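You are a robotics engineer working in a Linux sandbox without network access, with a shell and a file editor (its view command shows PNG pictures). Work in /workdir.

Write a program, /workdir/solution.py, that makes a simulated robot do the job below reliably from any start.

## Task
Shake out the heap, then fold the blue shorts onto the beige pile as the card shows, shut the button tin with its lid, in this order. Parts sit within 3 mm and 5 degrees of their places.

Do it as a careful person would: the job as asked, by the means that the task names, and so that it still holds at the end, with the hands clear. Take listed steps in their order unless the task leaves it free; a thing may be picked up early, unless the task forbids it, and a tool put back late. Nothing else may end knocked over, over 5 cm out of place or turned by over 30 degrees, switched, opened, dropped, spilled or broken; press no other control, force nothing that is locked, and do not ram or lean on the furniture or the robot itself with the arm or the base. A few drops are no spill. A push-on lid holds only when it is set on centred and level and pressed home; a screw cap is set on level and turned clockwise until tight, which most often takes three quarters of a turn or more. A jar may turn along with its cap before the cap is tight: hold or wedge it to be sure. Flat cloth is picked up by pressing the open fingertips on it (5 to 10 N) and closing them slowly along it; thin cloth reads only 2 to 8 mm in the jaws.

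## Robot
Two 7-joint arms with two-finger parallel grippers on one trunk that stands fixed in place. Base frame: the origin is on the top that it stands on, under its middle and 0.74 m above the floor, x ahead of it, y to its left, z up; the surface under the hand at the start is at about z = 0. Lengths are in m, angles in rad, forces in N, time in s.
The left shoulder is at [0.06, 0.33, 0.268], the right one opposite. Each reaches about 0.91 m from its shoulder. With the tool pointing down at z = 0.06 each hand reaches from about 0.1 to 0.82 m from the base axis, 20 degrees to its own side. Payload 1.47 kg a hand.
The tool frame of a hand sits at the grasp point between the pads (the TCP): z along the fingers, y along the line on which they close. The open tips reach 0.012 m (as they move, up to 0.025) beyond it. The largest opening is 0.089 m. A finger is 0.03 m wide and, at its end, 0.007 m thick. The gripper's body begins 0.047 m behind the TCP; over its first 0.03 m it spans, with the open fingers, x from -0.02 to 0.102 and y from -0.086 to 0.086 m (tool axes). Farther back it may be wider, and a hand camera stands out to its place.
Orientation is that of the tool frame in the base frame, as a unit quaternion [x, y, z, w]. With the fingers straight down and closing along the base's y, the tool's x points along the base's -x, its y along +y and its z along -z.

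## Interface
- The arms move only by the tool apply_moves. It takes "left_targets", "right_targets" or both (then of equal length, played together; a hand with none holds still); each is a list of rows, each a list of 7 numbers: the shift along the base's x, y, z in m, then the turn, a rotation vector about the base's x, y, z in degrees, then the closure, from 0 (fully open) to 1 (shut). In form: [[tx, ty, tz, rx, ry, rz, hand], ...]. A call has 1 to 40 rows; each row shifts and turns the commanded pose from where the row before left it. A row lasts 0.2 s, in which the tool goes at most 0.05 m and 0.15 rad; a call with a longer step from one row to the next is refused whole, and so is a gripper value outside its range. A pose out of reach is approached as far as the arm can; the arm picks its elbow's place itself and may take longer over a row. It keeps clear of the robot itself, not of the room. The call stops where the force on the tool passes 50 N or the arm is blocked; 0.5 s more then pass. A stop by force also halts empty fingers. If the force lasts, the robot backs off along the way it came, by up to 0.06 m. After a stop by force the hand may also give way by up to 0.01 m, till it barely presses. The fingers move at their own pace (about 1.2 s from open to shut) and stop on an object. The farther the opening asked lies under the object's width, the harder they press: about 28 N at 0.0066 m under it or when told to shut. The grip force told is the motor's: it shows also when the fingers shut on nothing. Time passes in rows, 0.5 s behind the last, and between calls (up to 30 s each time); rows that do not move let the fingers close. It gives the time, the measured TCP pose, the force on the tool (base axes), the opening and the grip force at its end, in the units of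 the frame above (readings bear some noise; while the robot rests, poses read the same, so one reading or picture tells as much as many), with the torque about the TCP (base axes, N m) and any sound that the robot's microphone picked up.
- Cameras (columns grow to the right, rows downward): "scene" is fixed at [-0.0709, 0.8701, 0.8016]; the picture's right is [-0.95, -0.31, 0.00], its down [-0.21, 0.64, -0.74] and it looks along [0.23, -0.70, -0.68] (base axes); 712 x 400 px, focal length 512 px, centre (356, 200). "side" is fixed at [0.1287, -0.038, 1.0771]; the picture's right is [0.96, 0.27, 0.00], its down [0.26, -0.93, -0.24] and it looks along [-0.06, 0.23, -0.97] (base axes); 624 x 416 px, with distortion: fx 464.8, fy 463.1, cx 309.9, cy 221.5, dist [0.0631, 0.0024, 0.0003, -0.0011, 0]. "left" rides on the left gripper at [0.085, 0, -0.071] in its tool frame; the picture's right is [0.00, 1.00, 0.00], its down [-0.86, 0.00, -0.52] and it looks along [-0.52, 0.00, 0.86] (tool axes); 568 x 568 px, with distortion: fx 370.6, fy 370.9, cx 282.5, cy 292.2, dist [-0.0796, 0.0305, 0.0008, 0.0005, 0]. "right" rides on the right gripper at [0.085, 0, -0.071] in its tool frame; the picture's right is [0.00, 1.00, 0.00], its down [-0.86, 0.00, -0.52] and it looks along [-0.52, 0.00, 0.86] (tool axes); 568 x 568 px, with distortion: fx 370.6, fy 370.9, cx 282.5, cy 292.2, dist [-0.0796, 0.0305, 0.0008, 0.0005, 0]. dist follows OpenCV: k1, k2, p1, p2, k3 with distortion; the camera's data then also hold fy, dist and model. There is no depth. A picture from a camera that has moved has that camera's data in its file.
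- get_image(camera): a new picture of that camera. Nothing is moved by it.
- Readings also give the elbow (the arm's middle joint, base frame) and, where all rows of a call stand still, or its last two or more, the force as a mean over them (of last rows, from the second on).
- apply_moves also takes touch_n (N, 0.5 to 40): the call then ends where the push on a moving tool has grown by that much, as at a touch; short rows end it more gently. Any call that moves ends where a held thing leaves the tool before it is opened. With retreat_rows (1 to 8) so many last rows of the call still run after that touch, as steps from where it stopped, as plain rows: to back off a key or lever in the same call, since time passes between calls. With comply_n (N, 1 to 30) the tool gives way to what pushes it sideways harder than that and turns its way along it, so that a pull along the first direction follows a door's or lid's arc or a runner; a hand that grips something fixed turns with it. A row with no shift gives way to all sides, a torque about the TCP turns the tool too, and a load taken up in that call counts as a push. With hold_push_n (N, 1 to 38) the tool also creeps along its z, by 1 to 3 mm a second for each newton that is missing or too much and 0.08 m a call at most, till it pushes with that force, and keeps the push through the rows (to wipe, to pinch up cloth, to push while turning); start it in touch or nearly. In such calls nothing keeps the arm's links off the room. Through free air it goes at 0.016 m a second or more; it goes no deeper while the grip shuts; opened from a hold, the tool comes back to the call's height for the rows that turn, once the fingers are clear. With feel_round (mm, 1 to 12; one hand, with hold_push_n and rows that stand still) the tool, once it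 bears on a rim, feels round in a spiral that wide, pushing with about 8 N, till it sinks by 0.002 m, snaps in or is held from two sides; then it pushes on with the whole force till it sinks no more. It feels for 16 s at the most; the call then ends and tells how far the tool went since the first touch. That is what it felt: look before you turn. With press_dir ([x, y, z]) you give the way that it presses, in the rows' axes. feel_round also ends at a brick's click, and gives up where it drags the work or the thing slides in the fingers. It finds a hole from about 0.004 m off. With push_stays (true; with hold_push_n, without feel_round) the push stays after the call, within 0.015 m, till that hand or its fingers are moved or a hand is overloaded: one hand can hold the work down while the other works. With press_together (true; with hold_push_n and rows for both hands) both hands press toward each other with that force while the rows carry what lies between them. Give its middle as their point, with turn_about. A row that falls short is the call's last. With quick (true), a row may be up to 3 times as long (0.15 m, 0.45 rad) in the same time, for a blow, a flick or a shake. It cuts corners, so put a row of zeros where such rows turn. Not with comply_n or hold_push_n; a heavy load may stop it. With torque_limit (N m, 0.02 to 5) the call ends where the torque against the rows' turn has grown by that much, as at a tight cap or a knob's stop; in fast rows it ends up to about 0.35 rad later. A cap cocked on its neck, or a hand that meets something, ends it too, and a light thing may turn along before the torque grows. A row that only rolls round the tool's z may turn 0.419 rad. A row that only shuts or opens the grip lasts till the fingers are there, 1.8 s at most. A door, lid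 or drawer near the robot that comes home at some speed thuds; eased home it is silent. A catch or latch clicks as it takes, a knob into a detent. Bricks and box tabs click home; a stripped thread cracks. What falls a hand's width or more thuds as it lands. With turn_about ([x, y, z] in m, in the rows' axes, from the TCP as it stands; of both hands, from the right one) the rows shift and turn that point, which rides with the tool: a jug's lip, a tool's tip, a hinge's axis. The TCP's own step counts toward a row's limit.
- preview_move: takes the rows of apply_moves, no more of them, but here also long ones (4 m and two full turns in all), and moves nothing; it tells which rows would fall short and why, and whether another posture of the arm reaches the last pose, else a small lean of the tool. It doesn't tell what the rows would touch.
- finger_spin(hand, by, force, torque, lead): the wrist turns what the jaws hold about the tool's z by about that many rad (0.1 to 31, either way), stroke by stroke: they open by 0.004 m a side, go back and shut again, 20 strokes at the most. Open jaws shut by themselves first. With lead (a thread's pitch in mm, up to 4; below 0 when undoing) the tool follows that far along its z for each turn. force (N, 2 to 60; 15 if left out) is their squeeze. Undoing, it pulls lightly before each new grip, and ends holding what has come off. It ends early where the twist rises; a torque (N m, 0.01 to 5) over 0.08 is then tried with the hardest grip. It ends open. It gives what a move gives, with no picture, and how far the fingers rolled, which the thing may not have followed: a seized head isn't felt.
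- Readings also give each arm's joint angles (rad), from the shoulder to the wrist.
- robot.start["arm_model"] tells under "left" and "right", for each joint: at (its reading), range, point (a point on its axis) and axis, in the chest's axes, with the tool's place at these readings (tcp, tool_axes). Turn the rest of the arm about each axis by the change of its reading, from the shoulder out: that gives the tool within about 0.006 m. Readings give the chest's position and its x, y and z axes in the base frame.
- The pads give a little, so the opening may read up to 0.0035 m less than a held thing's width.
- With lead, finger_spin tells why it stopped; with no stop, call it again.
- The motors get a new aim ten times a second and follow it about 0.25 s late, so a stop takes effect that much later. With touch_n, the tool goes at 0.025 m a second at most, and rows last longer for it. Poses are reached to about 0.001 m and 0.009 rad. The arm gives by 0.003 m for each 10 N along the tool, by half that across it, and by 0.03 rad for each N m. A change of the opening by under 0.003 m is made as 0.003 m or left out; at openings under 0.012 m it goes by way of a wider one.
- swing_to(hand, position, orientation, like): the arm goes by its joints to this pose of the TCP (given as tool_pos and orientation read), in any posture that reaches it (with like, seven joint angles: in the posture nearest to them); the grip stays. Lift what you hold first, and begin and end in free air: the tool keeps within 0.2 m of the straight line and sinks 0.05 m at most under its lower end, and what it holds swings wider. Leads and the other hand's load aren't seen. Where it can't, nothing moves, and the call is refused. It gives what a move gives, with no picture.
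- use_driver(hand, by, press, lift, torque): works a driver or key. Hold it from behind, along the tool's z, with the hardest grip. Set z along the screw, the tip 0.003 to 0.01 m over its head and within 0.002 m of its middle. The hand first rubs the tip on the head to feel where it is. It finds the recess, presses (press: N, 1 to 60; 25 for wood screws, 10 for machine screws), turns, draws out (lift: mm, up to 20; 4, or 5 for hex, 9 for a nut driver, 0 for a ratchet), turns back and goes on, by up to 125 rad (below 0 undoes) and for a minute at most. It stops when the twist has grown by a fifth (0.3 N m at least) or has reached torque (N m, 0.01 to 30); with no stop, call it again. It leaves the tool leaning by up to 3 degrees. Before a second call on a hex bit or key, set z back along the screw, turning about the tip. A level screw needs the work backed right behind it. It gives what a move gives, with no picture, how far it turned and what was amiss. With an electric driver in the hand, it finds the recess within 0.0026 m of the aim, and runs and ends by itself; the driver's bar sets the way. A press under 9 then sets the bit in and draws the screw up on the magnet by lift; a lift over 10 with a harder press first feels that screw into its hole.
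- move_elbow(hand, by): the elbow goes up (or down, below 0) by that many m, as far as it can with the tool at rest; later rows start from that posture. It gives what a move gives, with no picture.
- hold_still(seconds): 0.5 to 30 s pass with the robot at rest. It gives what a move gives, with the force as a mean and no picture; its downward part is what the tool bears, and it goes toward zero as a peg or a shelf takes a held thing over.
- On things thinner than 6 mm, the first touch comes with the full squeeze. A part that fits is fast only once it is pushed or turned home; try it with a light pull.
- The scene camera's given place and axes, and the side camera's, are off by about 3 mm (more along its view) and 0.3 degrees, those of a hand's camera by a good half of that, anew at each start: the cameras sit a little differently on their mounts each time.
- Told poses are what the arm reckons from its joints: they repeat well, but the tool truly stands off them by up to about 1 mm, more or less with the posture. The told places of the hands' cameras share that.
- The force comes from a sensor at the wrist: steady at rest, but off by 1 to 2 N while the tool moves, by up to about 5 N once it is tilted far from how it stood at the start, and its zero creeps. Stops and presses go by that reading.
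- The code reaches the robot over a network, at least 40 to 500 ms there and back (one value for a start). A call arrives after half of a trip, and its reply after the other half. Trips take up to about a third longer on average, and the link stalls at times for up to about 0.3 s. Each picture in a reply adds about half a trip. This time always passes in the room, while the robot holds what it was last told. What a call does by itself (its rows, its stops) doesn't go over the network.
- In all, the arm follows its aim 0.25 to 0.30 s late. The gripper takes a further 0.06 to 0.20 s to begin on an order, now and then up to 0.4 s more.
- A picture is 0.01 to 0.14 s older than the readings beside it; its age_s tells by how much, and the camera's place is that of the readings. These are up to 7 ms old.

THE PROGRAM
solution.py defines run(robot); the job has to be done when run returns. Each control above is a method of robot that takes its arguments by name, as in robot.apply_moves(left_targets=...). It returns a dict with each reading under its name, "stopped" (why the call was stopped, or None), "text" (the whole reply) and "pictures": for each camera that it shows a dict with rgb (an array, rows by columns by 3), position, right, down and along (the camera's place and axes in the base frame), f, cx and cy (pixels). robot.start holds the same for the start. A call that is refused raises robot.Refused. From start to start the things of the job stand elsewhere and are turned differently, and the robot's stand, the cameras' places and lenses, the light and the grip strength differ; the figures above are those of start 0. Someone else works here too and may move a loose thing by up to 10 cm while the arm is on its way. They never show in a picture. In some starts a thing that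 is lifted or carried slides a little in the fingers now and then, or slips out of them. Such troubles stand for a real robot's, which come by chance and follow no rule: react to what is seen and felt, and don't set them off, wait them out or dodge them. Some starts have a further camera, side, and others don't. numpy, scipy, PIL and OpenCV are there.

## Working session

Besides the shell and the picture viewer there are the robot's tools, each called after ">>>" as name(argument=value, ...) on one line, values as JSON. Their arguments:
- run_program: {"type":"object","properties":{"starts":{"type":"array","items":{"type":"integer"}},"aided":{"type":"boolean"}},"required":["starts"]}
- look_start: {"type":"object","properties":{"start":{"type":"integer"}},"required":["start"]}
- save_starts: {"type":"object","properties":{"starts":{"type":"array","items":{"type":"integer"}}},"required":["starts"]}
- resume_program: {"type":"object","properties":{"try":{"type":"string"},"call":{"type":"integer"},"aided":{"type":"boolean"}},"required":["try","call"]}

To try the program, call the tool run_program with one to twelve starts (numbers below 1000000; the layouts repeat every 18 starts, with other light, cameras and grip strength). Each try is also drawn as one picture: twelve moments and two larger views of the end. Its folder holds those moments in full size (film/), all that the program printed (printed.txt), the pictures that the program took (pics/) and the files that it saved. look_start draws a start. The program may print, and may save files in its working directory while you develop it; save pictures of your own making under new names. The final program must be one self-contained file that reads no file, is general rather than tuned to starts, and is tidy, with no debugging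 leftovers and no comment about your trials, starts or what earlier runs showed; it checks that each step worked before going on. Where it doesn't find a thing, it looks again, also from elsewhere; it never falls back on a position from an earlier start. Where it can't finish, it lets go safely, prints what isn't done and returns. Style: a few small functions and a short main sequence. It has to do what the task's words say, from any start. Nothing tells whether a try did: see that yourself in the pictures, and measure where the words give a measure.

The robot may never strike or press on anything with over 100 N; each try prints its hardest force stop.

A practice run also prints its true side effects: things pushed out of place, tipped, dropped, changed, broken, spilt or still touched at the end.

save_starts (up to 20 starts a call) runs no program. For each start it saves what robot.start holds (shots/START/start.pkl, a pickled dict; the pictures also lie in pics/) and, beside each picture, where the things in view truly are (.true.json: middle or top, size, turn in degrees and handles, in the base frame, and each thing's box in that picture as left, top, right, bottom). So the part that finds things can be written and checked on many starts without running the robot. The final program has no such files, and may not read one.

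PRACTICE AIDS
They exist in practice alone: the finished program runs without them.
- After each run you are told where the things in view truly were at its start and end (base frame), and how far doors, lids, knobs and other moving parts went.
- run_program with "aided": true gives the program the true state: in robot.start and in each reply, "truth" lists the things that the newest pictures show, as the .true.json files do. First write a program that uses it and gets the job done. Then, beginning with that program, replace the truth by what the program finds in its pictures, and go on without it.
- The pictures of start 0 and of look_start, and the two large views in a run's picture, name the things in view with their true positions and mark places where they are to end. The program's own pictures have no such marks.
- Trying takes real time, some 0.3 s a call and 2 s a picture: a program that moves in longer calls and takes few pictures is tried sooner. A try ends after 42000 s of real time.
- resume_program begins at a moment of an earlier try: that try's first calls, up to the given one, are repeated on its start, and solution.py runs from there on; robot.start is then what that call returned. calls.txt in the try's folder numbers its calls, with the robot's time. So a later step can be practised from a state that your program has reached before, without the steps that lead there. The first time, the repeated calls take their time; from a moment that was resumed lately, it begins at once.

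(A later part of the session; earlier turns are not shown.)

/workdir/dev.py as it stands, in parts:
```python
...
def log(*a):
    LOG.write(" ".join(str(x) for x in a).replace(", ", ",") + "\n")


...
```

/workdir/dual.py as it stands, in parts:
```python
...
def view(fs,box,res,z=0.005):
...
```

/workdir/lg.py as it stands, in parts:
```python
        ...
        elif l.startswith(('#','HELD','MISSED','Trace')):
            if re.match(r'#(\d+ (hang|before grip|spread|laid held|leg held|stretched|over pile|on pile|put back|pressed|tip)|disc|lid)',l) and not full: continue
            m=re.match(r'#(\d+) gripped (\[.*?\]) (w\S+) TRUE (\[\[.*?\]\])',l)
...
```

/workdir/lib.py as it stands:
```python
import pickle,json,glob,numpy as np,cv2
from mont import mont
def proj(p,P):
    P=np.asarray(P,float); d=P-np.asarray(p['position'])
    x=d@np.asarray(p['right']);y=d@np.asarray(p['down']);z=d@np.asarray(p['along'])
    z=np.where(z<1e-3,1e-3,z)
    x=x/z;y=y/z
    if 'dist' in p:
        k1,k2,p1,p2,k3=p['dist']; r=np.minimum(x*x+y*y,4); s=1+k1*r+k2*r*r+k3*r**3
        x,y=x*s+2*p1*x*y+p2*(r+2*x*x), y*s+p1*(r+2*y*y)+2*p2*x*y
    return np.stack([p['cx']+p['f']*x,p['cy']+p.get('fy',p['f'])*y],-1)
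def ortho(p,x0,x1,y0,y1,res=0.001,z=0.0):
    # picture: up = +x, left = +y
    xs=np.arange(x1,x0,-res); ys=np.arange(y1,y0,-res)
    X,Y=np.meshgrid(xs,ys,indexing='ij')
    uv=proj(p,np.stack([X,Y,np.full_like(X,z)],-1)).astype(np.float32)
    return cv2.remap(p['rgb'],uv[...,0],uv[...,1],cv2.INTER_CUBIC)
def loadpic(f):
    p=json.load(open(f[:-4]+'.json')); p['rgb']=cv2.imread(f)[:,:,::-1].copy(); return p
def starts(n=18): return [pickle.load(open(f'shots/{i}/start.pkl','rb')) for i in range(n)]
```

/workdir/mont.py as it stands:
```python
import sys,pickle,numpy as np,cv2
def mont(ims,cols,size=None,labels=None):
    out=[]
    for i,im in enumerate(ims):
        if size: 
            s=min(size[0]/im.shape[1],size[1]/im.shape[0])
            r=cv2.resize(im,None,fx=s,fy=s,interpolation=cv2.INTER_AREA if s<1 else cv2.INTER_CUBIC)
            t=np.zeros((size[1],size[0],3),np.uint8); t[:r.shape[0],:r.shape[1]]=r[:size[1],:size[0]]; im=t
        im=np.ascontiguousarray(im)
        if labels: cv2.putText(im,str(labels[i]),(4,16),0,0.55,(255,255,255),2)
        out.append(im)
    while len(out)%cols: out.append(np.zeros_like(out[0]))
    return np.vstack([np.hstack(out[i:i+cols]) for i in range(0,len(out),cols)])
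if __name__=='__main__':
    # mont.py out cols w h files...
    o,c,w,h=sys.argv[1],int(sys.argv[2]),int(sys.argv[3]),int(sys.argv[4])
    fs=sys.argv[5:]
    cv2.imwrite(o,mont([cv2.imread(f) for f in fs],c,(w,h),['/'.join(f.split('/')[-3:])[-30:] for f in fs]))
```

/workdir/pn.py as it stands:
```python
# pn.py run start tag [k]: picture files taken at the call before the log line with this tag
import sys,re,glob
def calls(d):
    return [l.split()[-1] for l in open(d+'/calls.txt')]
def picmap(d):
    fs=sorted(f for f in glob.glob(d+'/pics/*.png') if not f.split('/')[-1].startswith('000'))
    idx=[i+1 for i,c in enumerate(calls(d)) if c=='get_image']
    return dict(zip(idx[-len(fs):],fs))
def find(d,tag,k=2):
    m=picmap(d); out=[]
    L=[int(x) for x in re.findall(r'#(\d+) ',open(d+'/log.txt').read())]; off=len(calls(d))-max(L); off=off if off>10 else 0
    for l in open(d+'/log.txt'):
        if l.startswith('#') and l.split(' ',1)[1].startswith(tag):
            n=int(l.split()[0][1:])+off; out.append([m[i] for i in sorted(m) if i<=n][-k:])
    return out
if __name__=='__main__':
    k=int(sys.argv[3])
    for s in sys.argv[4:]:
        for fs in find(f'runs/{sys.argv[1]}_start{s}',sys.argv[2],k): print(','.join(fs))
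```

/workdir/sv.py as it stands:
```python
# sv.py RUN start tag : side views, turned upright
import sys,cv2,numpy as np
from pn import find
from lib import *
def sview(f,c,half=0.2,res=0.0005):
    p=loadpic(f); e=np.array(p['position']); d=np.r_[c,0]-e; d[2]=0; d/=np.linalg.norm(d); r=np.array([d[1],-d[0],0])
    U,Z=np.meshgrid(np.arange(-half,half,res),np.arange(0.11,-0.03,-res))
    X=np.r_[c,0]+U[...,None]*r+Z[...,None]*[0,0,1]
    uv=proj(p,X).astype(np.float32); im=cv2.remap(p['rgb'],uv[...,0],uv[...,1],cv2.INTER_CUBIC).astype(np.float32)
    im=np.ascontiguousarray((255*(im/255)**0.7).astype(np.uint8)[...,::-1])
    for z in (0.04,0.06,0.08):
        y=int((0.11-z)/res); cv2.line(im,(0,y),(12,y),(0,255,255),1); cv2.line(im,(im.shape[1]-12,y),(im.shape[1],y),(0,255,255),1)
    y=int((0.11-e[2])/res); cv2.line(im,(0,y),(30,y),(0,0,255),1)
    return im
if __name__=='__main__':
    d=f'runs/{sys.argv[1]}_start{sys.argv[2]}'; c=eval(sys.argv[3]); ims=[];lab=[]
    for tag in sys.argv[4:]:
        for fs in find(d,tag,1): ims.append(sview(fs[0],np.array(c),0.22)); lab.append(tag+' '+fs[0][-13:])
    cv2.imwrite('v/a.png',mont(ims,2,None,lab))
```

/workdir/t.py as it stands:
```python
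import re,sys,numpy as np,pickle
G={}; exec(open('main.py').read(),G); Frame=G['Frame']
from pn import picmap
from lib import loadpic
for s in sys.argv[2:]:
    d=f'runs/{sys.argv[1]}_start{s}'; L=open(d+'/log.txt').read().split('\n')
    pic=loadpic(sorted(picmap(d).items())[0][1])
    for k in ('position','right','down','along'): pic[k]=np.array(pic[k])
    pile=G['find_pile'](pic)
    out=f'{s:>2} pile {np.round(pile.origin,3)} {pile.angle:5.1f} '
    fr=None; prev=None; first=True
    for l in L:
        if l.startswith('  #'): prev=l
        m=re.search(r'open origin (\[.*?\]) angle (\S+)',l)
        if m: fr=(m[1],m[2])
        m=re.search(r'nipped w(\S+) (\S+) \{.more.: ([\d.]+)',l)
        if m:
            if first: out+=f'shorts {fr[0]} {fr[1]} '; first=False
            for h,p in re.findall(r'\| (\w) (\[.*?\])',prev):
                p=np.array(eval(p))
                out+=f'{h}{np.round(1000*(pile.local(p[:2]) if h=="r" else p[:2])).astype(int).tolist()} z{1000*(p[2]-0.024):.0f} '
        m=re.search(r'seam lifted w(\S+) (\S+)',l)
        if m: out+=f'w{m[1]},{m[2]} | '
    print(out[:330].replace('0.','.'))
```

```bash
cd /workdir; sed -i 's/tip)|disc|lid)/tip|nipped|opened|brushed|seam taken|hip taken|side)|disc|lid|pat|corners)/' lg.py; cat > lg2.py <<'E'
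import sys,re,numpy as np
for s in sys.argv[2:]:
    out=[];t=0
    for l in open(f'runs/{sys.argv[1]}_start{s}/log.txt'):
        l=l.rstrip()
        m=re.match(r'  #(\d+) t([\d.]+)',l)
        if m:
            t=float(m[2])
            if re.search('stopped',l) and 'as much as was asked' not in l: out.append(f'STOP#{m[1]}:'+re.search(r'stopped in row \d+(.{0,60})',l)[1] if 'stopped in row' in l else f'STOP#{m[1]}')
            continue
        m=re.match(r'#(\d+) gripped (\[.*?\]) w(\S+) TRUE (\[\[.*?\]\])',l)
        if m:
            d=np.linalg.norm(np.array(eval(m[4]))-eval(m[2]),axis=1); out.append(['H0','H1','W2','W3'][d.argmin()]+f':{1000*d.min():.0f}'+('x' if float(m[3])<0.5 else '')); continue
        m=re.match(r'#(\d+) gripped (\[.*?\]) w(\S+)',l)
        if m: out.append('g'+m[3]); continue
        m=re.match(r'#(\d+) (open|doubled) origin (\S+) angle (\S+) fit=(\d\.\d\d?)',l)
        if m: out.append(f'{m[2]}{m[3]}{m[4]} f{m[5]}'); continue
        m=re.match(r'#(\d+) (seam lifted|hip taken|on pile) w(\S+) (\S+)',l)
        if m: out.append(f'{m[2].split()[0]} {m[3]},{m[4]}'); continue
        m=re.match(r'#(\d+) done .* off (\S+) fit (\S+)(.* top (\S+))?',l)
        if m: out.append(f'DONE#{m[1]} {m[2]} f{m[3]} top{m[5]} t{t:.0f}'); continue
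        m=re.match(r'#(\d+) (trouble|again) (.*?)( TRUE|$)',l)
        if m: out.append(f'\n   !#{m[1]} t{t:.0f} {m[2] if m[2]=="again" else m[3]}'); continue
        if l.startswith('#lid set'): out.append('lid'+l.split()[3][1:5])
    print(s,' | '.join(out).replace('0.','.'))
E
python3 lg2.py 027 37 44 51 38 40 42 43 45 46 36 48 52; python3 fin.py 027 37 44 51 38 40 42 43 45 46 36 48 52
```

```text
37 H1:45 | H0:17 | open[.215,.004]-8.7 f.94 | open[.126,-.018]-1.9 f.89 | STOP#78: (right hand): the force on the tool passed its limit at 50  | seam .0,.0 | STOP#89: (right hand): the force on the tool passed its limit at 50  | seam .0,.0 | STOP#100: (right hand): the force on the tool passed its limit at 50  | seam 7.1,2.4 | doubled[.126,-.037]-5.0 f.85 | hip 4.1,6.5 | on 4.1,5.3 | DONE#170 [[-1,-38],[-5,13]] f.868 top.077 t241 | 
   !#175 t248 the shorts do not lie neatly on the pile | 
   !#186 t264 the cloth is not in the fingers | H1:52 | H0:28x | H0:22 | open[.308,-.273]7.2 f.48 | 
   !#274 t374 again
44 H0:16 | H1:45 | open[.165,-.037]-1.0 f.97 | open[.125,-.037]-1.0 f.90 | STOP#85: (right hand): the held thing left the tool; the commanded p | seam 4.9,.0 | seam 4.9,3.2 | doubled[.133,-.05]-2.8 f.88 | hip 8.0,8.4 | on 6.3,7.7 | DONE#161 [[-10,-35],[-1,-37]] f.811 top.08 t258 | 
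   !#166 t267 the shorts do not lie neatly on the pile | H1:34 | H0:31 | open[.167,-.019]-6.6 f.96 | open[.126,-.03]-1.9 f.92 | seam 4.9,2.4 | doubled[.126,-.033]-5.3 f.90 | hip 5.9,8.8 | on 5.3,6.3 | DONE#314 [[-2,-1],[3,-3]] f.920 top.075 t498 | lid.048
51 H1:22 | H0:33 | open[.194,-.002]-4.4 f.95 | open[.126,-.027]-.6 f.87 | STOP#78: (right hand): the force on the tool passed its limit at 50  | seam 8.1,2.4 | doubled[.125,-.038]-2.7 f.90 | hip 1.5,1.8 | on 9.2,5.1 | DONE#148 [[0,-15],[5,-18]] f.909 top.075 t211 | lid.049
38 H1:14 | H0:31 | open[.177,.001]-4.1 f.93 | open[.125,-.003]-2.2 f.88 | seam 6.8,3.2 | doubled[.133,-.016]-2.3 f.91 | hip 5.2,6.8 | on 4.0,6.4 | DONE#148 [[-5,-34],[3,-44]] f.801 top.08 t236 | 
   !#153 t244 the shorts do not lie neatly on the pile | 
   !#187 t291 the hanging shorts are not seen | 
   !#212 t318 the hanging shorts are not seen | H0:20 | W2:62 | STOP#271: (right hand): the held thing left the tool; the commanded p | 
   !#272 t388 the cloth is not in the fingers
40 H0:25 | H1:75x | H1:28 | open[.21,-.029]-2.1 f.86 | open[.122,-.026]-2.8 f.76 | 
   !#103 t139 the shorts do not lie open | H0:30 | H1:5 | open[.184,-.061].0 f.91 | open[.12,-.03]-3.9 f.86 | seam 3.6,2.4 | doubled[.12,-.02]-6.5 f.88 | hip 3.2,1.0 | on 2.8,8.0 | DONE#247 [[-2,-20],[-7,15]] f.875 top.071 t353 | 
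   !#252 t361 the shorts do not lie neatly on the pile
42 H1:27 | H0:13 | open[.215,-.028]-5.3 f.96 | open[.124,-.032]-2.5 f.89 | seam 8.0,7.0 | doubled[.123,-.048]-5.4 f.86 | hip 4.8,7.0 | on 4.8,6.7 | DONE#148 [[-1,1],[0,12]] f.930 top.067 t219 | lid.048
43 H1:33 | H0:13 | open[.202,.021]-7.6 f.97 | open[.131,-.004]-.9 f.90 | seam 8.4,2.4 | doubled[.128,-.012]-5.3 f.87 | hip 6.0,8.4 | on 3.2,7.6 | DONE#148 [[1,-20],[1,10]] f.895 top.069 t246 | 
   !#153 t254 the shorts do not lie neatly on the pile | H1:51 | W3:46 | H1:41 | H0:22 | open[.213,.021]-1.8 f.96 | open[.128,-.003]-2.6 f.90 | STOP#280: (right hand): the held thing left the tool; the commanded p | seam 6.4,.0 | seam 6.4,6.4 | doubled[.131,-.007]-5.0 f.91 | hip 5.2,1.8 | on 4.8,9.2 | STOP#351: (right hand): the held thing left the tool; the commanded p | DONE#356 [[6,-7],[14,-17]] f.867 top.074 t578 | lid.049
45 H0:27 | 
   !#60 t72 the hanging shorts are not seen | 
   !#85 t93 the hanging shorts are not seen | 
   !#110 t115 the hanging shorts are not seen | 
   !#135 t139 the hanging shorts are not seen | 
   !#160 t164 the hanging shorts are not seen | H1:18 | H0:15 | open[.173,-.023]-5.3 f.96 | open[.126,-.026]-1.9 f.92 | seam 7.9,2.6 | doubled[.128,-.039]-4.1 f.88 | hip 4.0,7.6 | on 4.0,6.9 | DONE#301 [[6,-6],[9,4]] f.907 top.069 t359 | lid.049
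46 H1:17 | H0:38 | H1:24x | W2:27 | open[.153,-.027].3 f.95 | open[.121,-.03]-1.6 f.91 | seam 3.3,.0 | seam 3.3,2.9 | doubled[.122,-.042]-4.4 f.86 | hip 5.5,7.9 | on 4.4,5.3 | DONE#197 [[1,-6],[1,-3]] f.944 top.079 t281 | lid.048
36 H1:14 | H0:41 | open[.162,.008]-4.3 f.94 | open[.127,.001]-1.6 f.91 | STOP#79: (right hand): the held thing left the tool; the commanded p | seam 6.8,.0 | seam 6.5,2.5 | doubled[.138,-.016]-2.1 f.90 | hip 4.4,8.0 | on 3.6,5.5 | DONE#155 [[5,-59],[1,-44]] f.731 top.074 t251 | 
   !#160 t260 the shorts do not lie neatly on the pile | H0:40 | H1:42 | open[.223,.032]-11.4 f.93 | open[.13,.011]-2.0 f.88 | seam 6.1,3.2 | doubled[.122,.007]-8.1 f.86 | hip 9.7,6.1 | on 6.5,5.1 | DONE#310 [[0,-3],[3,4]] f.937 top.071 t508 | lid.049
48 H1:44 | H0:17 | open[.183,-.022]-2.2 f.97 | open[.128,-.02]-1.9 f.90 | STOP#81: (right hand): the held thing left the tool; the commanded p | seam 6.9,.0 | seam 6.9,2.4 | doubled[.133,-.029]-2.5 f.91 | hip 9.2,7.6 | on 4.3,6.9 | DONE#157 [[-10,-51],[0,-43]] f.733 top.079 t287 | 
   !#162 t298 the shorts do not lie neatly on the pile | STOP#171: (right hand): the held thing left the tool; the commanded p | 
   !#173 t321 the cloth is not in the fingers | H1:21 | H0:13 | open[.373,-.025]-21.4 f.82 | 
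   !#240 t444 again
52 H1:32 | H0:150x | H0:9 | open[.178,.007]-3.7 f.95 | open[.126,-.002]-1.3 f.91 | seam 8.8,2.3 | doubled[.128,-.011]-3.4 f.89 | hip 4.3,1.4 | on 4.3,6.8 | DONE#168 [[-1,-7],[0,0]] f.933 top.075 t286 | lid.048
```

View /workdir/v/a.png

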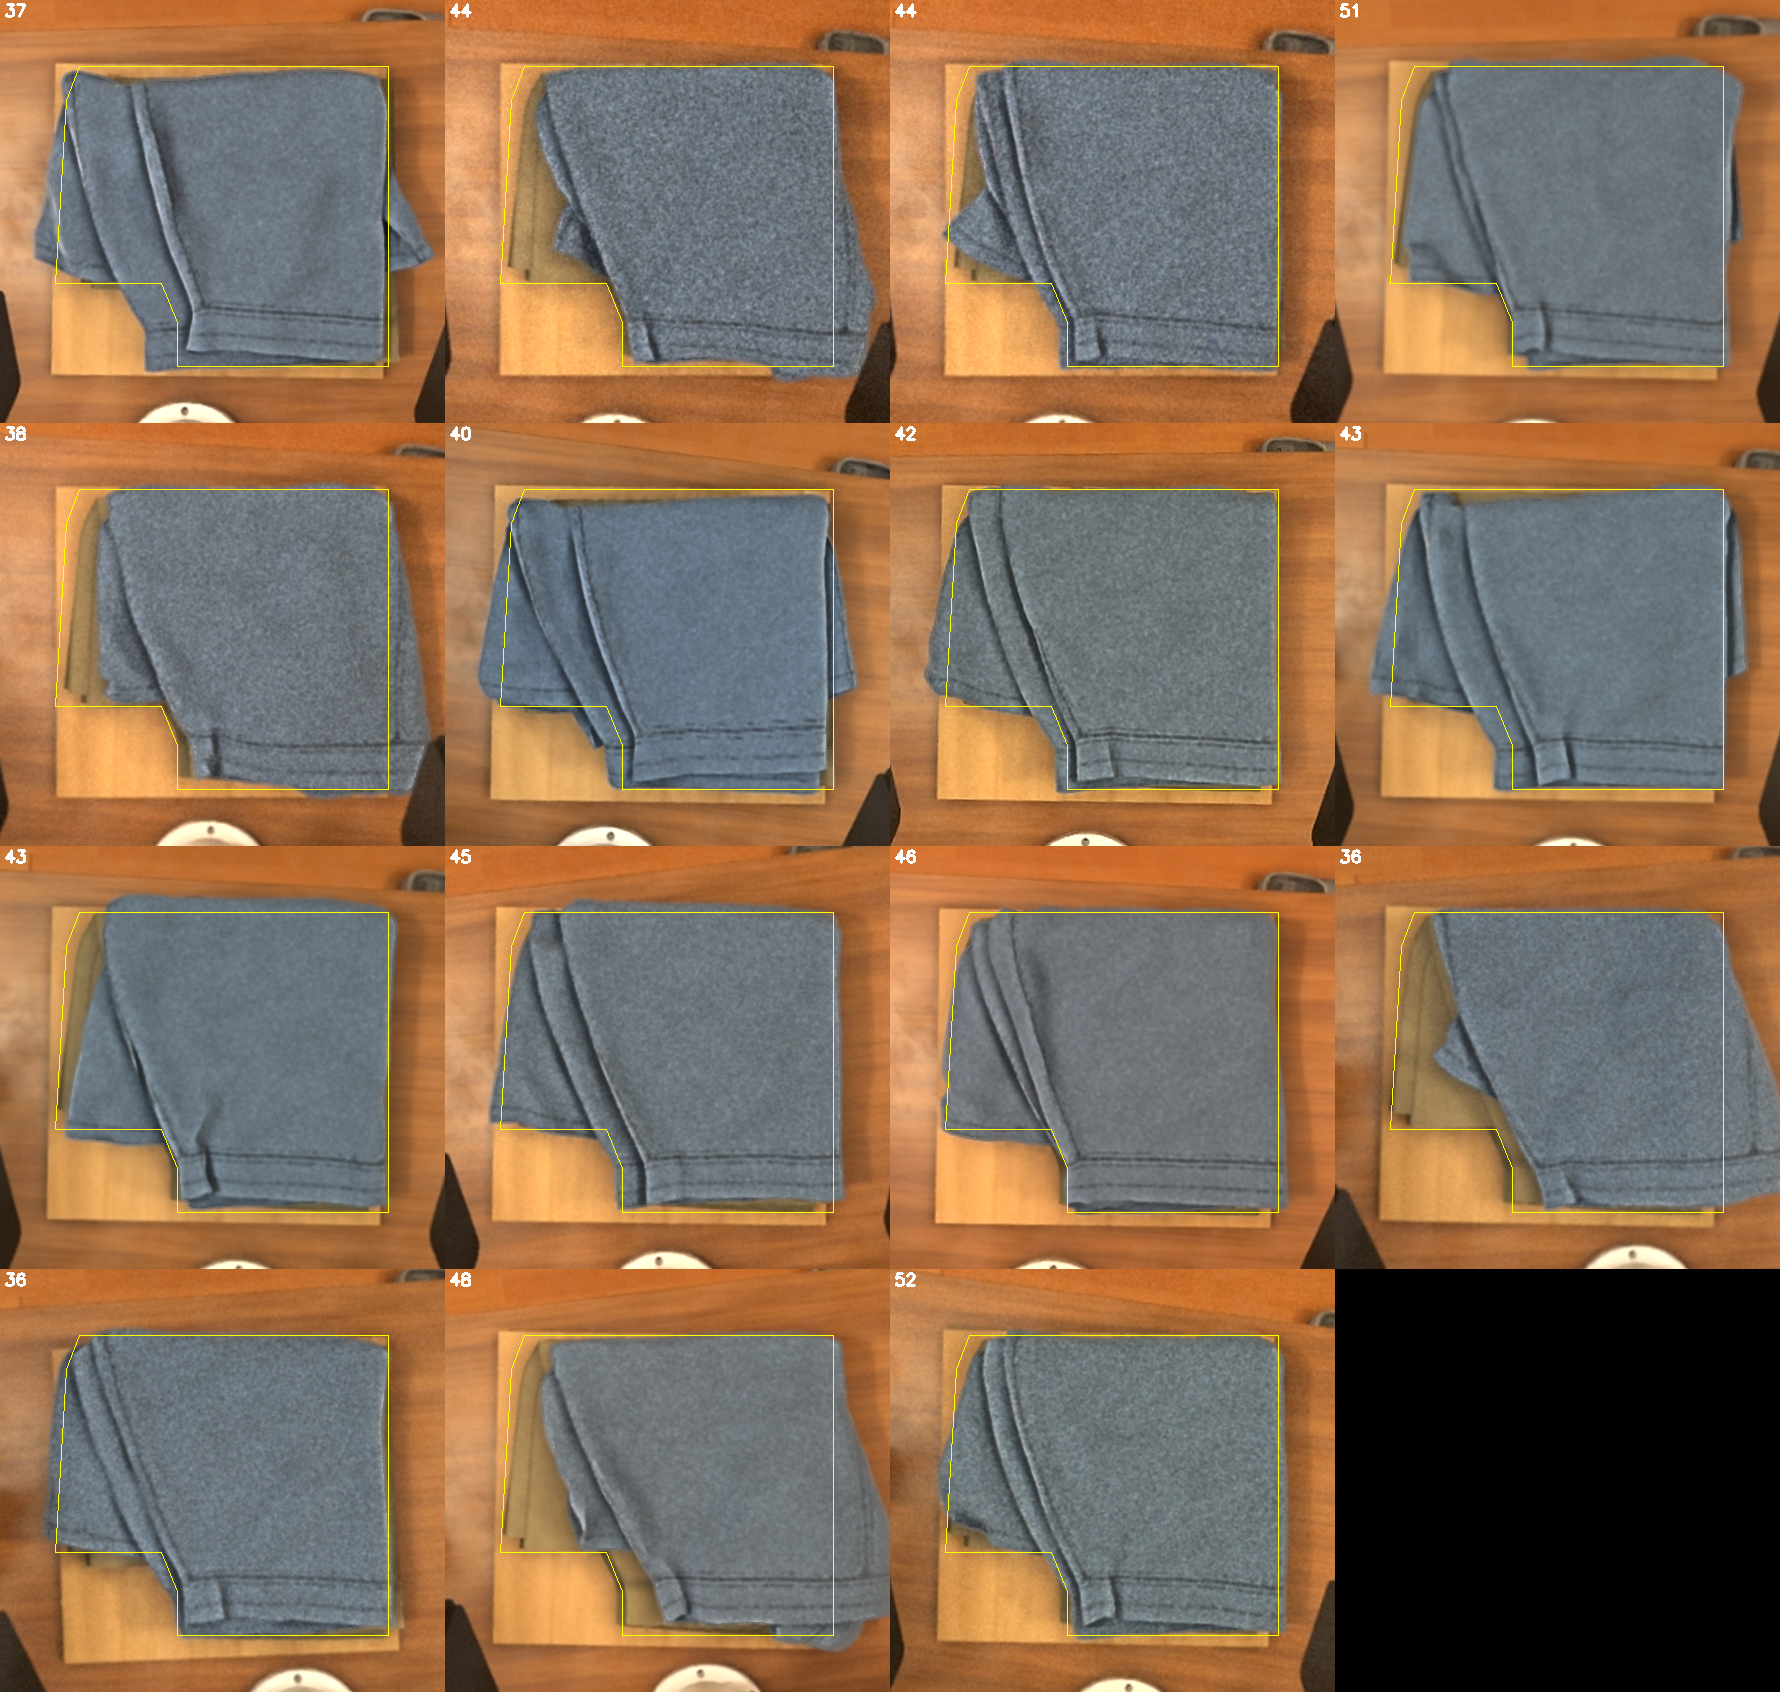

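```bash
cd /workdir; cat > dd.py <<'E'
# dd.py RUN:start[:k] ... : doubled shorts in their own frame with the left pinch marked
import sys,re,numpy as np,cv2
from lib import *
from pn import find
from dual import view
ims=[];lab=[]
for a in sys.argv[1:]:
    r,s,*k=a.split(':'); k=int(k[0]) if k else 0
    d=f'runs/{r}_start{s}'; L=open(d+'/log.txt').read()
    fs=find(d,'doubled',2)[k]
    box=(0.1,0.53,-0.09,0.31); res=0.0011
    im=view(fs,box,res,0.01)
    m=re.findall(r'hip taken.*?at=\[(.*?)\]',L)
    if len(m)>k:
        x,y=map(float,m[k].split()); cv2.circle(im,(int((box[3]-y)/res),int((box[1]-x)/res)),3,(0,255,255),-1)
    ims.append(im); lab.append(a)
cv2.imwrite('v/a.png',mont(ims,5,None,lab))
E
python3 dd.py 027:44 027:38 027:36 027:48 027:43:1  027:37 027:40 027:43 027:42 027:45 027:44:1 027:51 027:46 027:52 027:36:1
```

```text
(no output)
```

View /workdir/v/a.png

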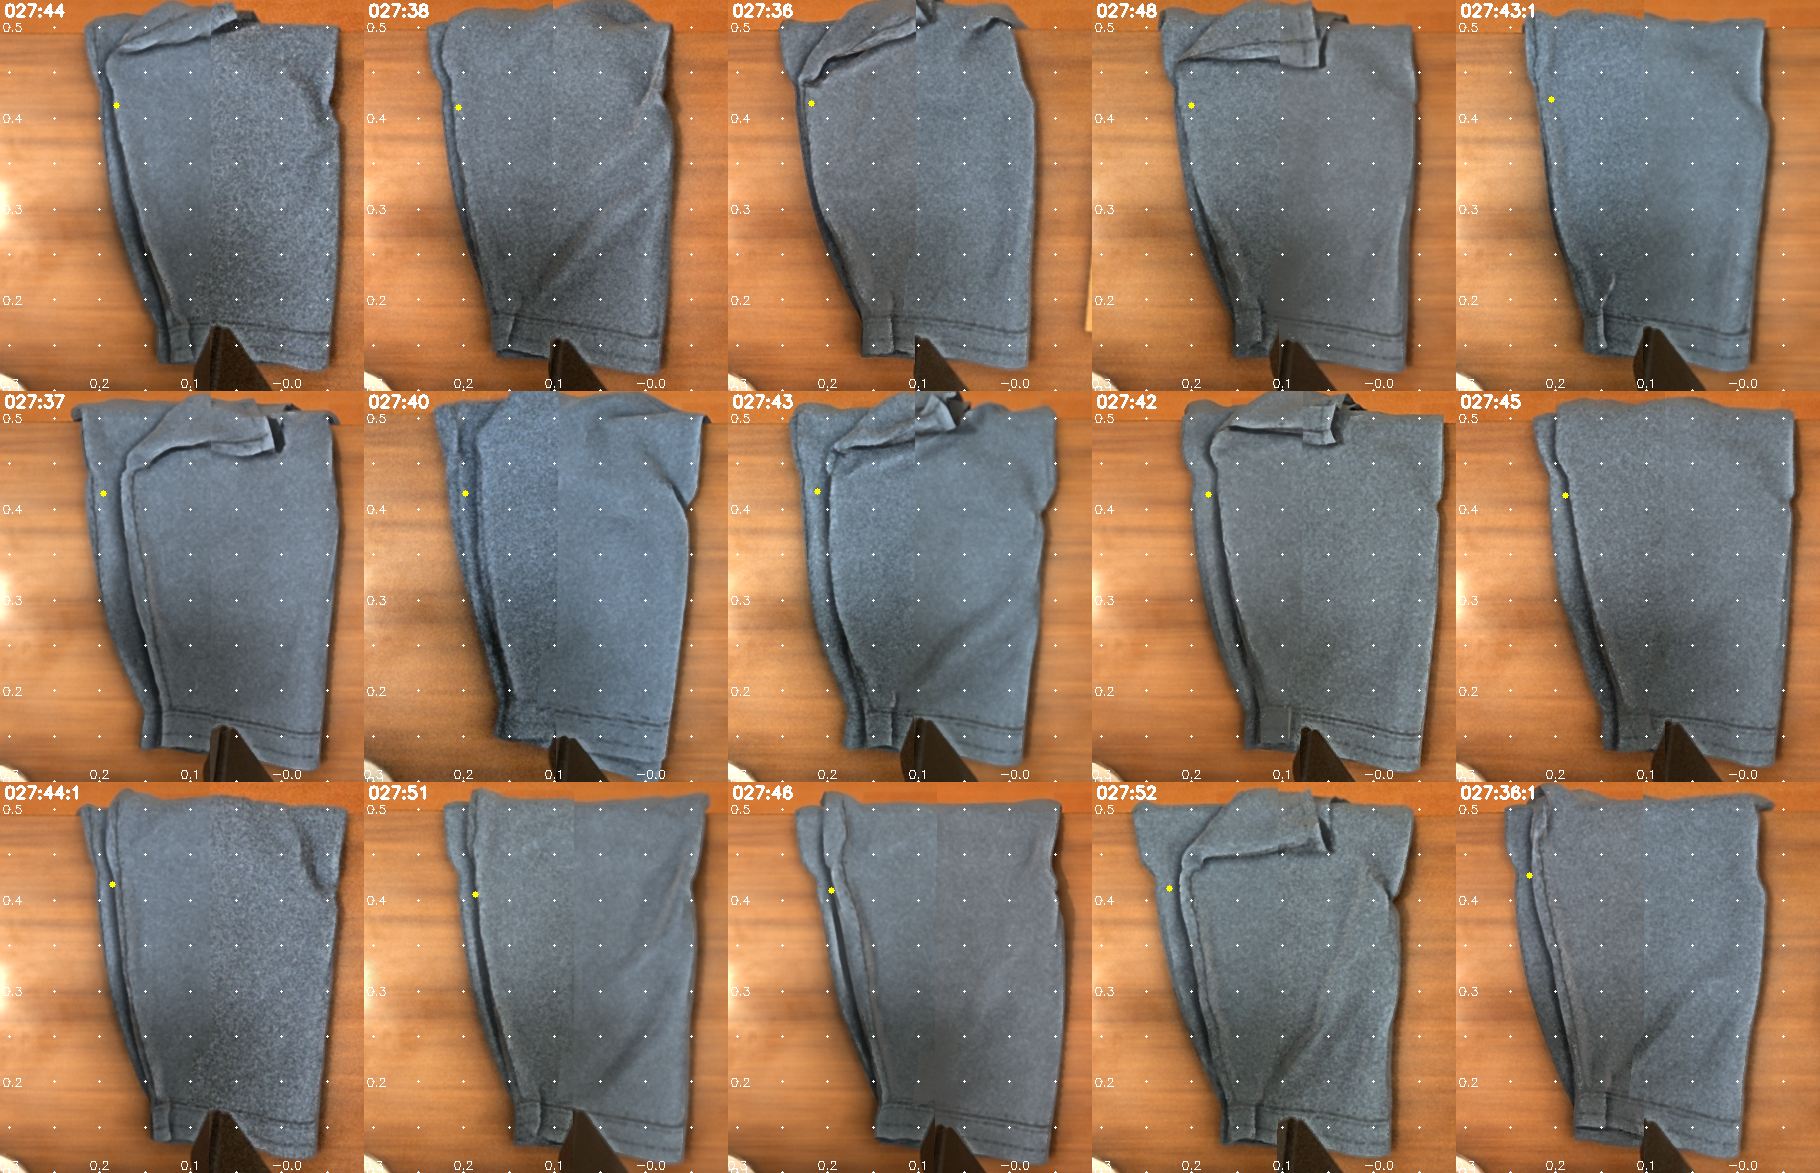

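```bash
cd /workdir; python3 t.py 027 37 51 44 40 42 45 46 | cut -c1-250; grep -E "^#[0-9]+ (hang|trouble)" runs/027_start45/log.txt | sed -E 's/ TRUE (\[\[.*\]\]) neck.*/ \1/; s/0\./\./g' | sed -n 3,14p | cut -c1-170;  grep -E "^#[0-9]+ (hang|trouble)" runs/027_start38/log.txt | sed -E 's/ TRUE (\[\[.*\]\]) neck.*/ \1/; s/0\./\./g' | sed -n 5,16p | cut -c1-170; grep -E "^  #(7[6-8]) " runs/027_start{37,51}/log.txt | sed -E 's/ q\[[^]]*\]//g' | cut -c1-260
python3 - <<'E'
import cv2
from pn import find
from mont import mont
a=find('runs/027_start45','hang',1); b=find('runs/027_start38','hang',1)
fs=[a[i][0] for i in (4,5,6,7)]+[b[i][0] for i in (6,7,8,9)]
cv2.imwrite('v/a.png',mont([cv2.imread(f) for f in fs],4,(400,400),[f[5:] for f in fs]))
E
```

```text
37 pile [ .166 -.521]  -1.5 shorts [.126,-.018] -1.9 l[143, -194] z8 r[254, 275] z36 w.0,.0 | l[145, -196] z8 r[258, 278] z37 w.0,.0 | l[146, -191] z9 r[257, 283] z40 w7.1,2.4 | 
51 pile [ .186 -.508]  -1.8 shorts [.126,-.027] -.6 l[149, -201] z5 r[254, 277] z40 w8.1,2.4 | 
44 pile [ .199 -.525]   3.5 shorts [.125,-.037] -1.0 l[146, -210] z9 r[257, 235] z42 w4.9,.0 | r[259, 236] z42 w4.9,3.2 | l[143, -208] z9 r[256, 224] z42 w4.9,2.4 | 
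40 pile [ .198 -.524]   7.0 shorts [.12,-.03] -3.9 l[132, -202] z9 r[260, 238] z40 w3.6,2.4 | 
42 pile [ .176 -.509]  -.5 shorts [.124,-.032] -2.5 l[140, -207] z11 r[256, 244] z43 w8.0,7.0 | 
45 pile [ .159 -.494]  -7.2 shorts [.126,-.026] -1.9 l[144, -202] z5 r[253, 249] z42 w7.9,2.6 | 
46 pile [ .193 -.535]   3.0 shorts [.121,-.03] -1.6 l[141, -206] z9 r[256, 243] z40 w3.3,.0 | r[258, 239] z42 w3.3,2.9 | 
#26 hang left [.349,.051,.747] bottom .077 [[.409,-.01,.089],[.37,.069,.701],[.437,.112,.313],[.274,-.03,.118]]
#44 hang right [.351,.051,.759] bottom .111 [[.371,.055,.74],[.373,.129,.091],[.261,.028,.131],[.271,.004,.345]]
#46 hang right [.351,.05,.72] bottom .033 [[.371,.053,.699],[.366,.137,.053],[.265,.025,.092],[.273,.002,.308]]
#48 hang right [.351,.051,.759] bottom .174 [[.371,.054,.739],[.377,.125,.091],[.257,.033,.131],[.27,.005,.346]]
#50 hang right [.351,.051,.719] bottom .034 [[.371,.053,.698],[.369,.123,.052],[.26,.027,.091],[.269,.003,.308]]
#52 hang right [.351,.05,.756] bottom .111 [[.372,.054,.736],[.375,.126,.088],[.262,.03,.128],[.271,.005,.343]]
#54 hang right [.351,.05,.716] bottom .030 [[.371,.053,.697],[.371,.122,.049],[.259,.028,.09],[.269,.003,.306]]
#56 hang right [.351,.05,.758] bottom .111 [[.371,.054,.739],[.373,.127,.092],[.261,.031,.131],[.27,.005,.346]]
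#58 hang right [.351,.05,.718] bottom .034 [[.37,.053,.699],[.373,.123,.053],[.259,.029,.092],[.27,.004,.308]]
#60 trouble the hanging shorts are not seen [[.371,.055,.737],[.374,.129,.089],[.263,.028,.129],[.273,.004,.343]]
#69 hang right [.35,.05,.639] bottom -.047 [[.37,.054,.619],[.382,.116,.002],[.242,.032,.016],[.278,-.011,.228]]
#71 hang right [.351,.051,.709] bottom .027 [[.37,.054,.69],[.354,.13,.044],[.257,.023,.086],[.273,-.003,.299]]
#171 hang right [.348,.049,.637] bottom .176 [[.357,.122,.302],[.312,.127,.298],[.349,.041,.335],[.259,.142,.373]]
#173 hang right [.348,.048,.595] bottom .176 [[.369,.115,.259],[.319,.12,.254],[.354,.035,.293],[.265,.138,.328]]
#175 hang right [.348,.049,.553] bottom .176 [[.363,.122,.217],[.316,.128,.213],[.35,.041,.249],[.262,.144,.287]]
#177 hang right [.348,.05,.511] bottom .176 [[.359,.127,.175],[.312,.132,.172],[.35,.046,.207],[.259,.146,.247]]
#179 hang right [.348,.049,.468] bottom .176 [[.361,.12,.132],[.313,.127,.129],[.349,.041,.165],[.26,.143,.204]]
#181 hang right [.349,.05,.425] bottom .106 [[.364,.121,.09],[.316,.127,.086],[.352,.041,.123],[.263,.142,.16]]
#183 hang right [.348,.049,.389] bottom .037 [[.361,.122,.053],[.314,.129,.05],[.349,.042,.086],[.26,.144,.124]]
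#185 hang right [.348,.049,.421] bottom .103 [[.36,.121,.086],[.315,.126,.082],[.352,.04,.119],[.262,.141,.156]]
#187 trouble the hanging shorts are not seen [[.362,.123,.052],[.315,.128,.048],[.351,.043,.085],[.262,.143,.123]]
#196 hang right [.349,.049,.636] bottom .175 [[.359,.12,.301],[.314,.126,.297],[.351,.038,.335],[.261,.139,.372]]
#198 hang right [.348,.049,.594] bottom .175 [[.363,.12,.257],[.314,.125,.253],[.352,.039,.291],[.261,.139,.328]]
#200 hang right [.348,.049,.551] bottom .175 [[.36,.122,.215],[.313,.129,.211],[.349,.041,.247],[.26,.142,.286]]
runs/027_start37/log.txt:  #77 t114.4 r2797 | l [0.143,-0.193,0.041] w39.9 F[-0.5,-0.5,0.1] | r [0.428,-0.253,0.07] w39.6 F[-0.2,0.2,0.2]
runs/027_start37/log.txt:  #78 t117.4 r2880 | l [0.143,-0.194,0.032] w39.9 F[-0.4,0.7,1.4] OFF [-0.002,-0.0,-0.012] 0.01 | r [0.427,-0.253,0.06] w39.9 F[0.4,0.6,0.3] OFF [-0.002,-0.003,-0.014] 0.01 stops so far: 1,the hardest at 50 N stopped in row 12 (right h
runs/027_start51/log.txt:  #77 t108.6 r2573 | l [0.148,-0.202,0.042] w39.7 F[0.2,-0.4,-0.2] | r [0.448,-0.241,0.071] w39.7 F[0.6,-0.4,-0.1]
runs/027_start51/log.txt:  #78 t120.2 r3015 | l [0.149,-0.201,0.029] w8.1 F[-0.2,1.4,2.6] OFF [-0.0,0.001,-0.015] 0.01 | r [0.448,-0.239,0.064] w2.4 F[0.3,0.0,3.2] OFF [-0.001,-0.001,-0.01] 0.01 stops so far: 1,the hardest at 50 N stopped in row 20 (right hand
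```

View /workdir/v/a.png

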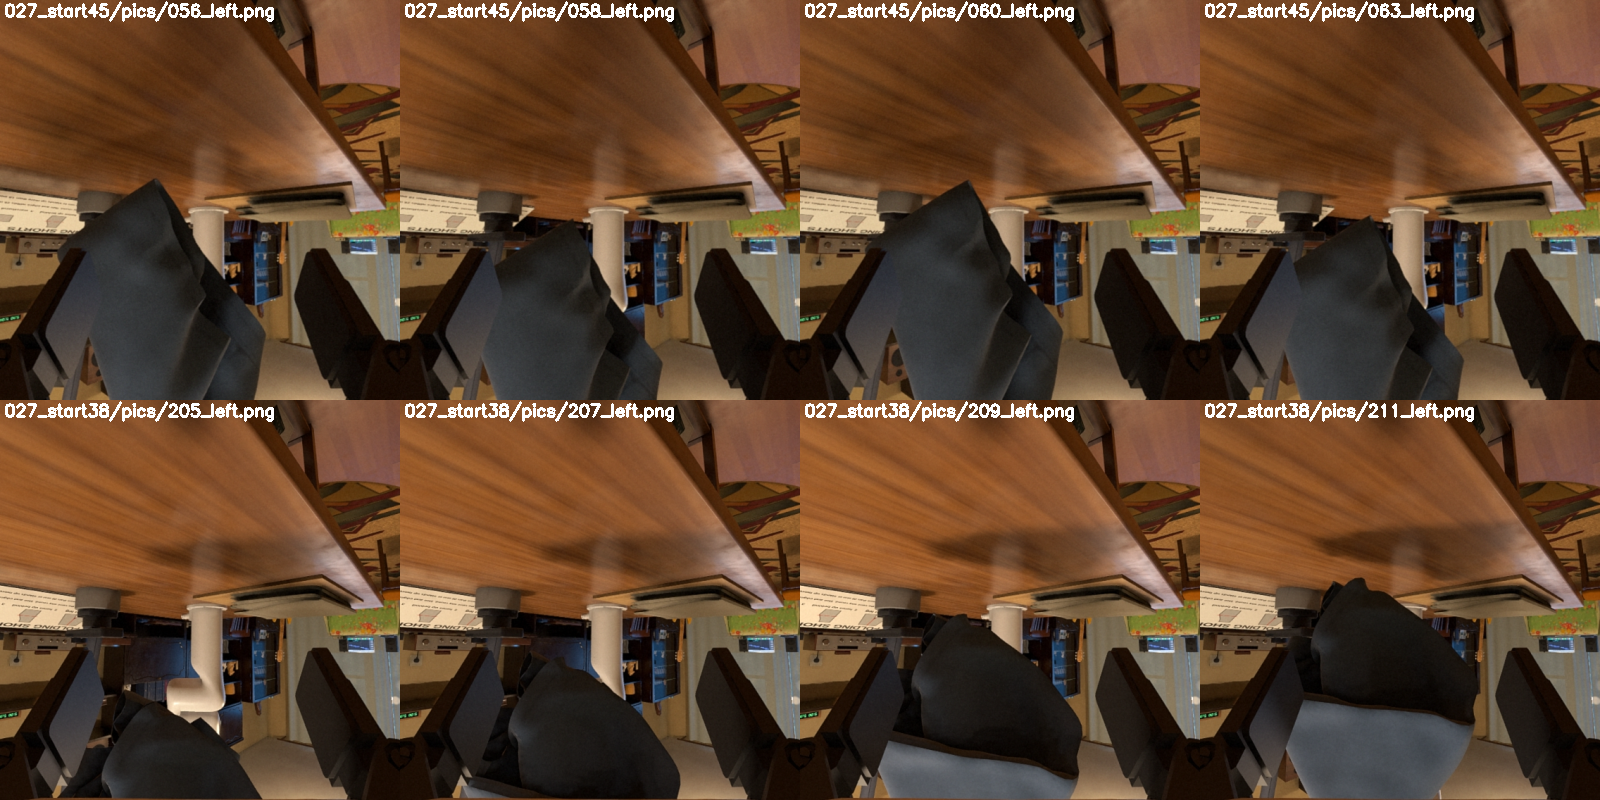

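```bash
cd /workdir; python3 dual.py "(0.08,0.60,-0.42,0.32)" 0.0018 4 $(for s in 37 51 44 46; do python3 pn.py 027 "open origin" 1 $s | sed -n 1p; done) $(for s in 37 51 44 46; do python3 pn.py 027 "open origin" 2 $s | sed -n 2p; done); for s in 37 51 44 46; do grep -B1 -m1 "laid held" runs/027_start$s/log.txt | sed -E 's/ [qF]\[[^]]*\]//g; s/0\./\./g' | cut -c1-170; grep -B4 -m1 " pressed" runs/027_start$s/log.txt | sed -E 's/ [qF]\[[^]]*\]//g; s/0\./\./g' | cut -c1-100 | sed -n 4p;  grep -A1 -m1 " pressed" runs/027_start$s/log.txt | sed -E 's/ [q]\[[^]]*\]//g; s/0\./\./g' | cut -c1-170 | tail -1; done
```

```text
  #55 t84.9 r1972 | l [.594,.232,.07] w3.2 | r [.593,-.313,.068] w2.4
#57 laid held w3.2 2.4  TRUE [[.593,-.318,.051],[.583,.256,.04],[.235,.2,.008],[.184,-.169,.031]] neck [.206,.011,.002] open .66 top .093 
  #69 t105.7 r2607 | r [.242,-.091,.028] w2.1
  #72 t108.6 r2716 | l [.165,.092,.028] w2.4 F[1.8,.3,5.2] | r [.154,-.12,.028] w2.4 F[3.0,.6,6.4]
  #55 t8.7 r1802 | l [.595,.227,.07] w3.5 | r [.594,-.31,.065] w2.7
#57 laid held w3.5 2.7  TRUE [[.584,-.317,.034],[.595,.24,.057],[.191,.18,.007],[.177,-.191,.033]] neck [.17,-.016,.002] open .7 top .091 
  #69 t10.8 r2409 | r [.228,-.094,.028] w2.5
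  #72 t103.0 r2490 | l [.165,.092,.028] w19.2 F[2.2,1.1,5.8] | r [.155,-.12,.027] w2.8 F[3.1,.6,5.6]
  #59 t10.2 r1999 | l [.593,.237,.068] w2.8 | r [.594,-.313,.069] w2.8
#61 laid held w2.8 2.8  TRUE [[.595,-.326,.059],[.593,.246,.023],[.167,.145,.013],[.167,-.216,.021]] neck [.172,-.042,.001] open .67 top .095 
  #73 t124.6 r2740 | r [.204,-.128,.028] w19.6
  #76 t127.0 r2831 | l [.165,.084,.028] w2.3 F[2.1,.5,5.9] | r [.155,-.128,.028] w19.9 F[2.9,.4,7.0]
  #95 t136.5 r3082 | l [.594,.243,.069] w2.9 | r [.593,-.326,.068] w2.9
#97 laid held w2.9 2.9  TRUE [[.589,-.33,.038],[.583,.245,.04],[.148,.156,.008],[.153,-.21,.027]] neck [.143,-.034,.002] open .75 top .064 
  #109 t157.8 r4358 | r [.194,-.116,.028] w2.5
  #112 t159.6 r4480 | l [.165,.092,.028] w2.5 F[2.3,.6,5.0] | r [.154,-.121,.028] w2.9 F[2.5,1.2,4.5]
```

View /workdir/v/a.png

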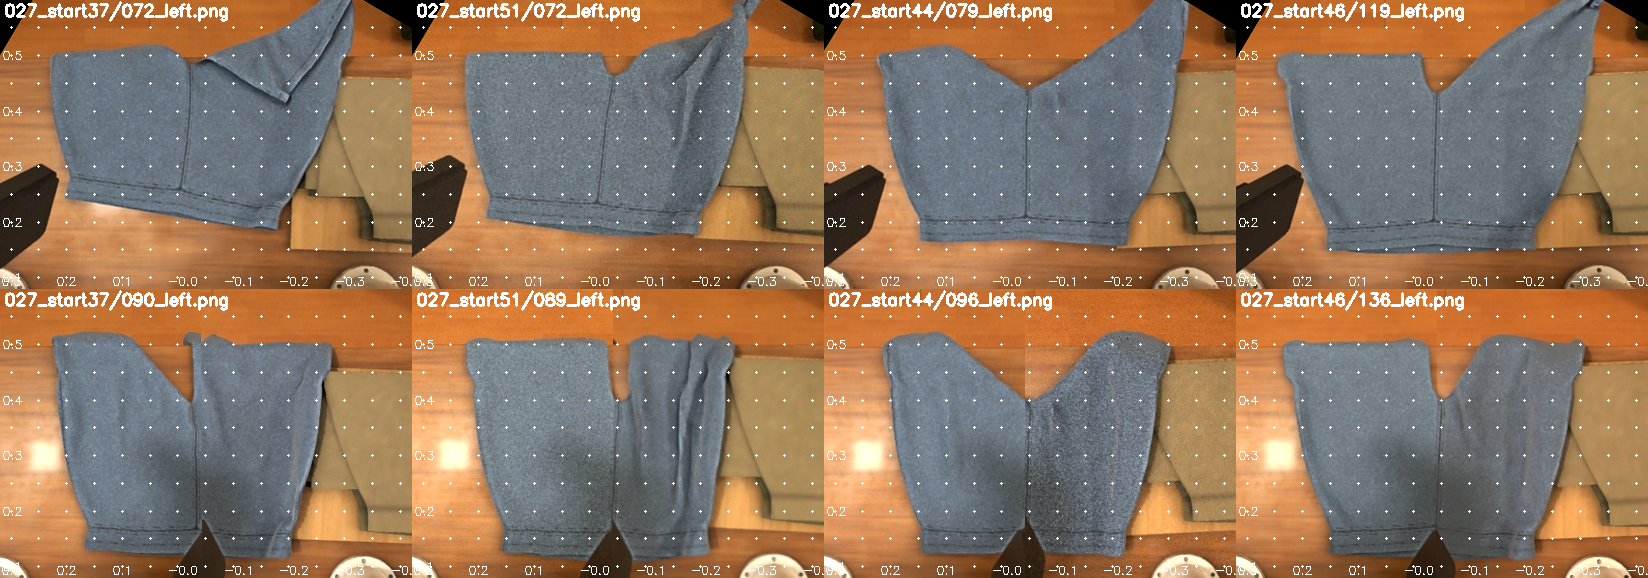

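```bash
cd /workdir; cat > sv2.py <<'E'
import sys,re,cv2,numpy as np
from sv import sview
from pn import find
from mont import mont
ims=[];lab=[]
for a in sys.argv[1:]:
    r,s=a.split(':'); d=f'runs/{r}_start{s}'; L=open(d+'/log.txt').read()
    m=re.findall(r'done pile (\[.*?\]) (\S+).* top (\S+)',L)[-1]; o=np.array(eval(m[0]))
    ims.append(sview(find(d,'side',1)[-1][0],o+[0.14,0.155],0.21,0.0005)[20:230]); lab.append(a+' top '+m[2])
cv2.imwrite('v/a.png',mont(ims,2,None,lab))
E
python3 sv2.py 027:46 027:44 027:51 027:52 027:43 027:36 027:45 027:42; for s in 46 52 42; do grep "^#pat" runs/027_start$s/log.txt | tail -13 | awk '{printf "%s ", $3}'; grep "^#pat" runs/027_start$s/log.txt | tail -1; done
```

```text
0.049 0.049 0.051 0.049 0.049 0.048 0.047 0.049 0.049 0.049 0.047 0.048 0.046 #pat (0.025,0.035) 0.046 [-0.8,2.7,10.3] 0.092
0.051 0.055 0.049 0.054 0.049 0.049 0.049 0.049 0.049 0.048 0.048 0.054 0.047 #pat (0.025,0.035) 0.047 [-1.2,0.7,5.5] 0.081
0.050 0.049 0.050 0.049 0.049 0.049 0.048 0.049 0.048 0.049 0.048 0.047 0.047 #pat (0.025,0.035) 0.047 [0.0,0.1,4.6] 0.073
```

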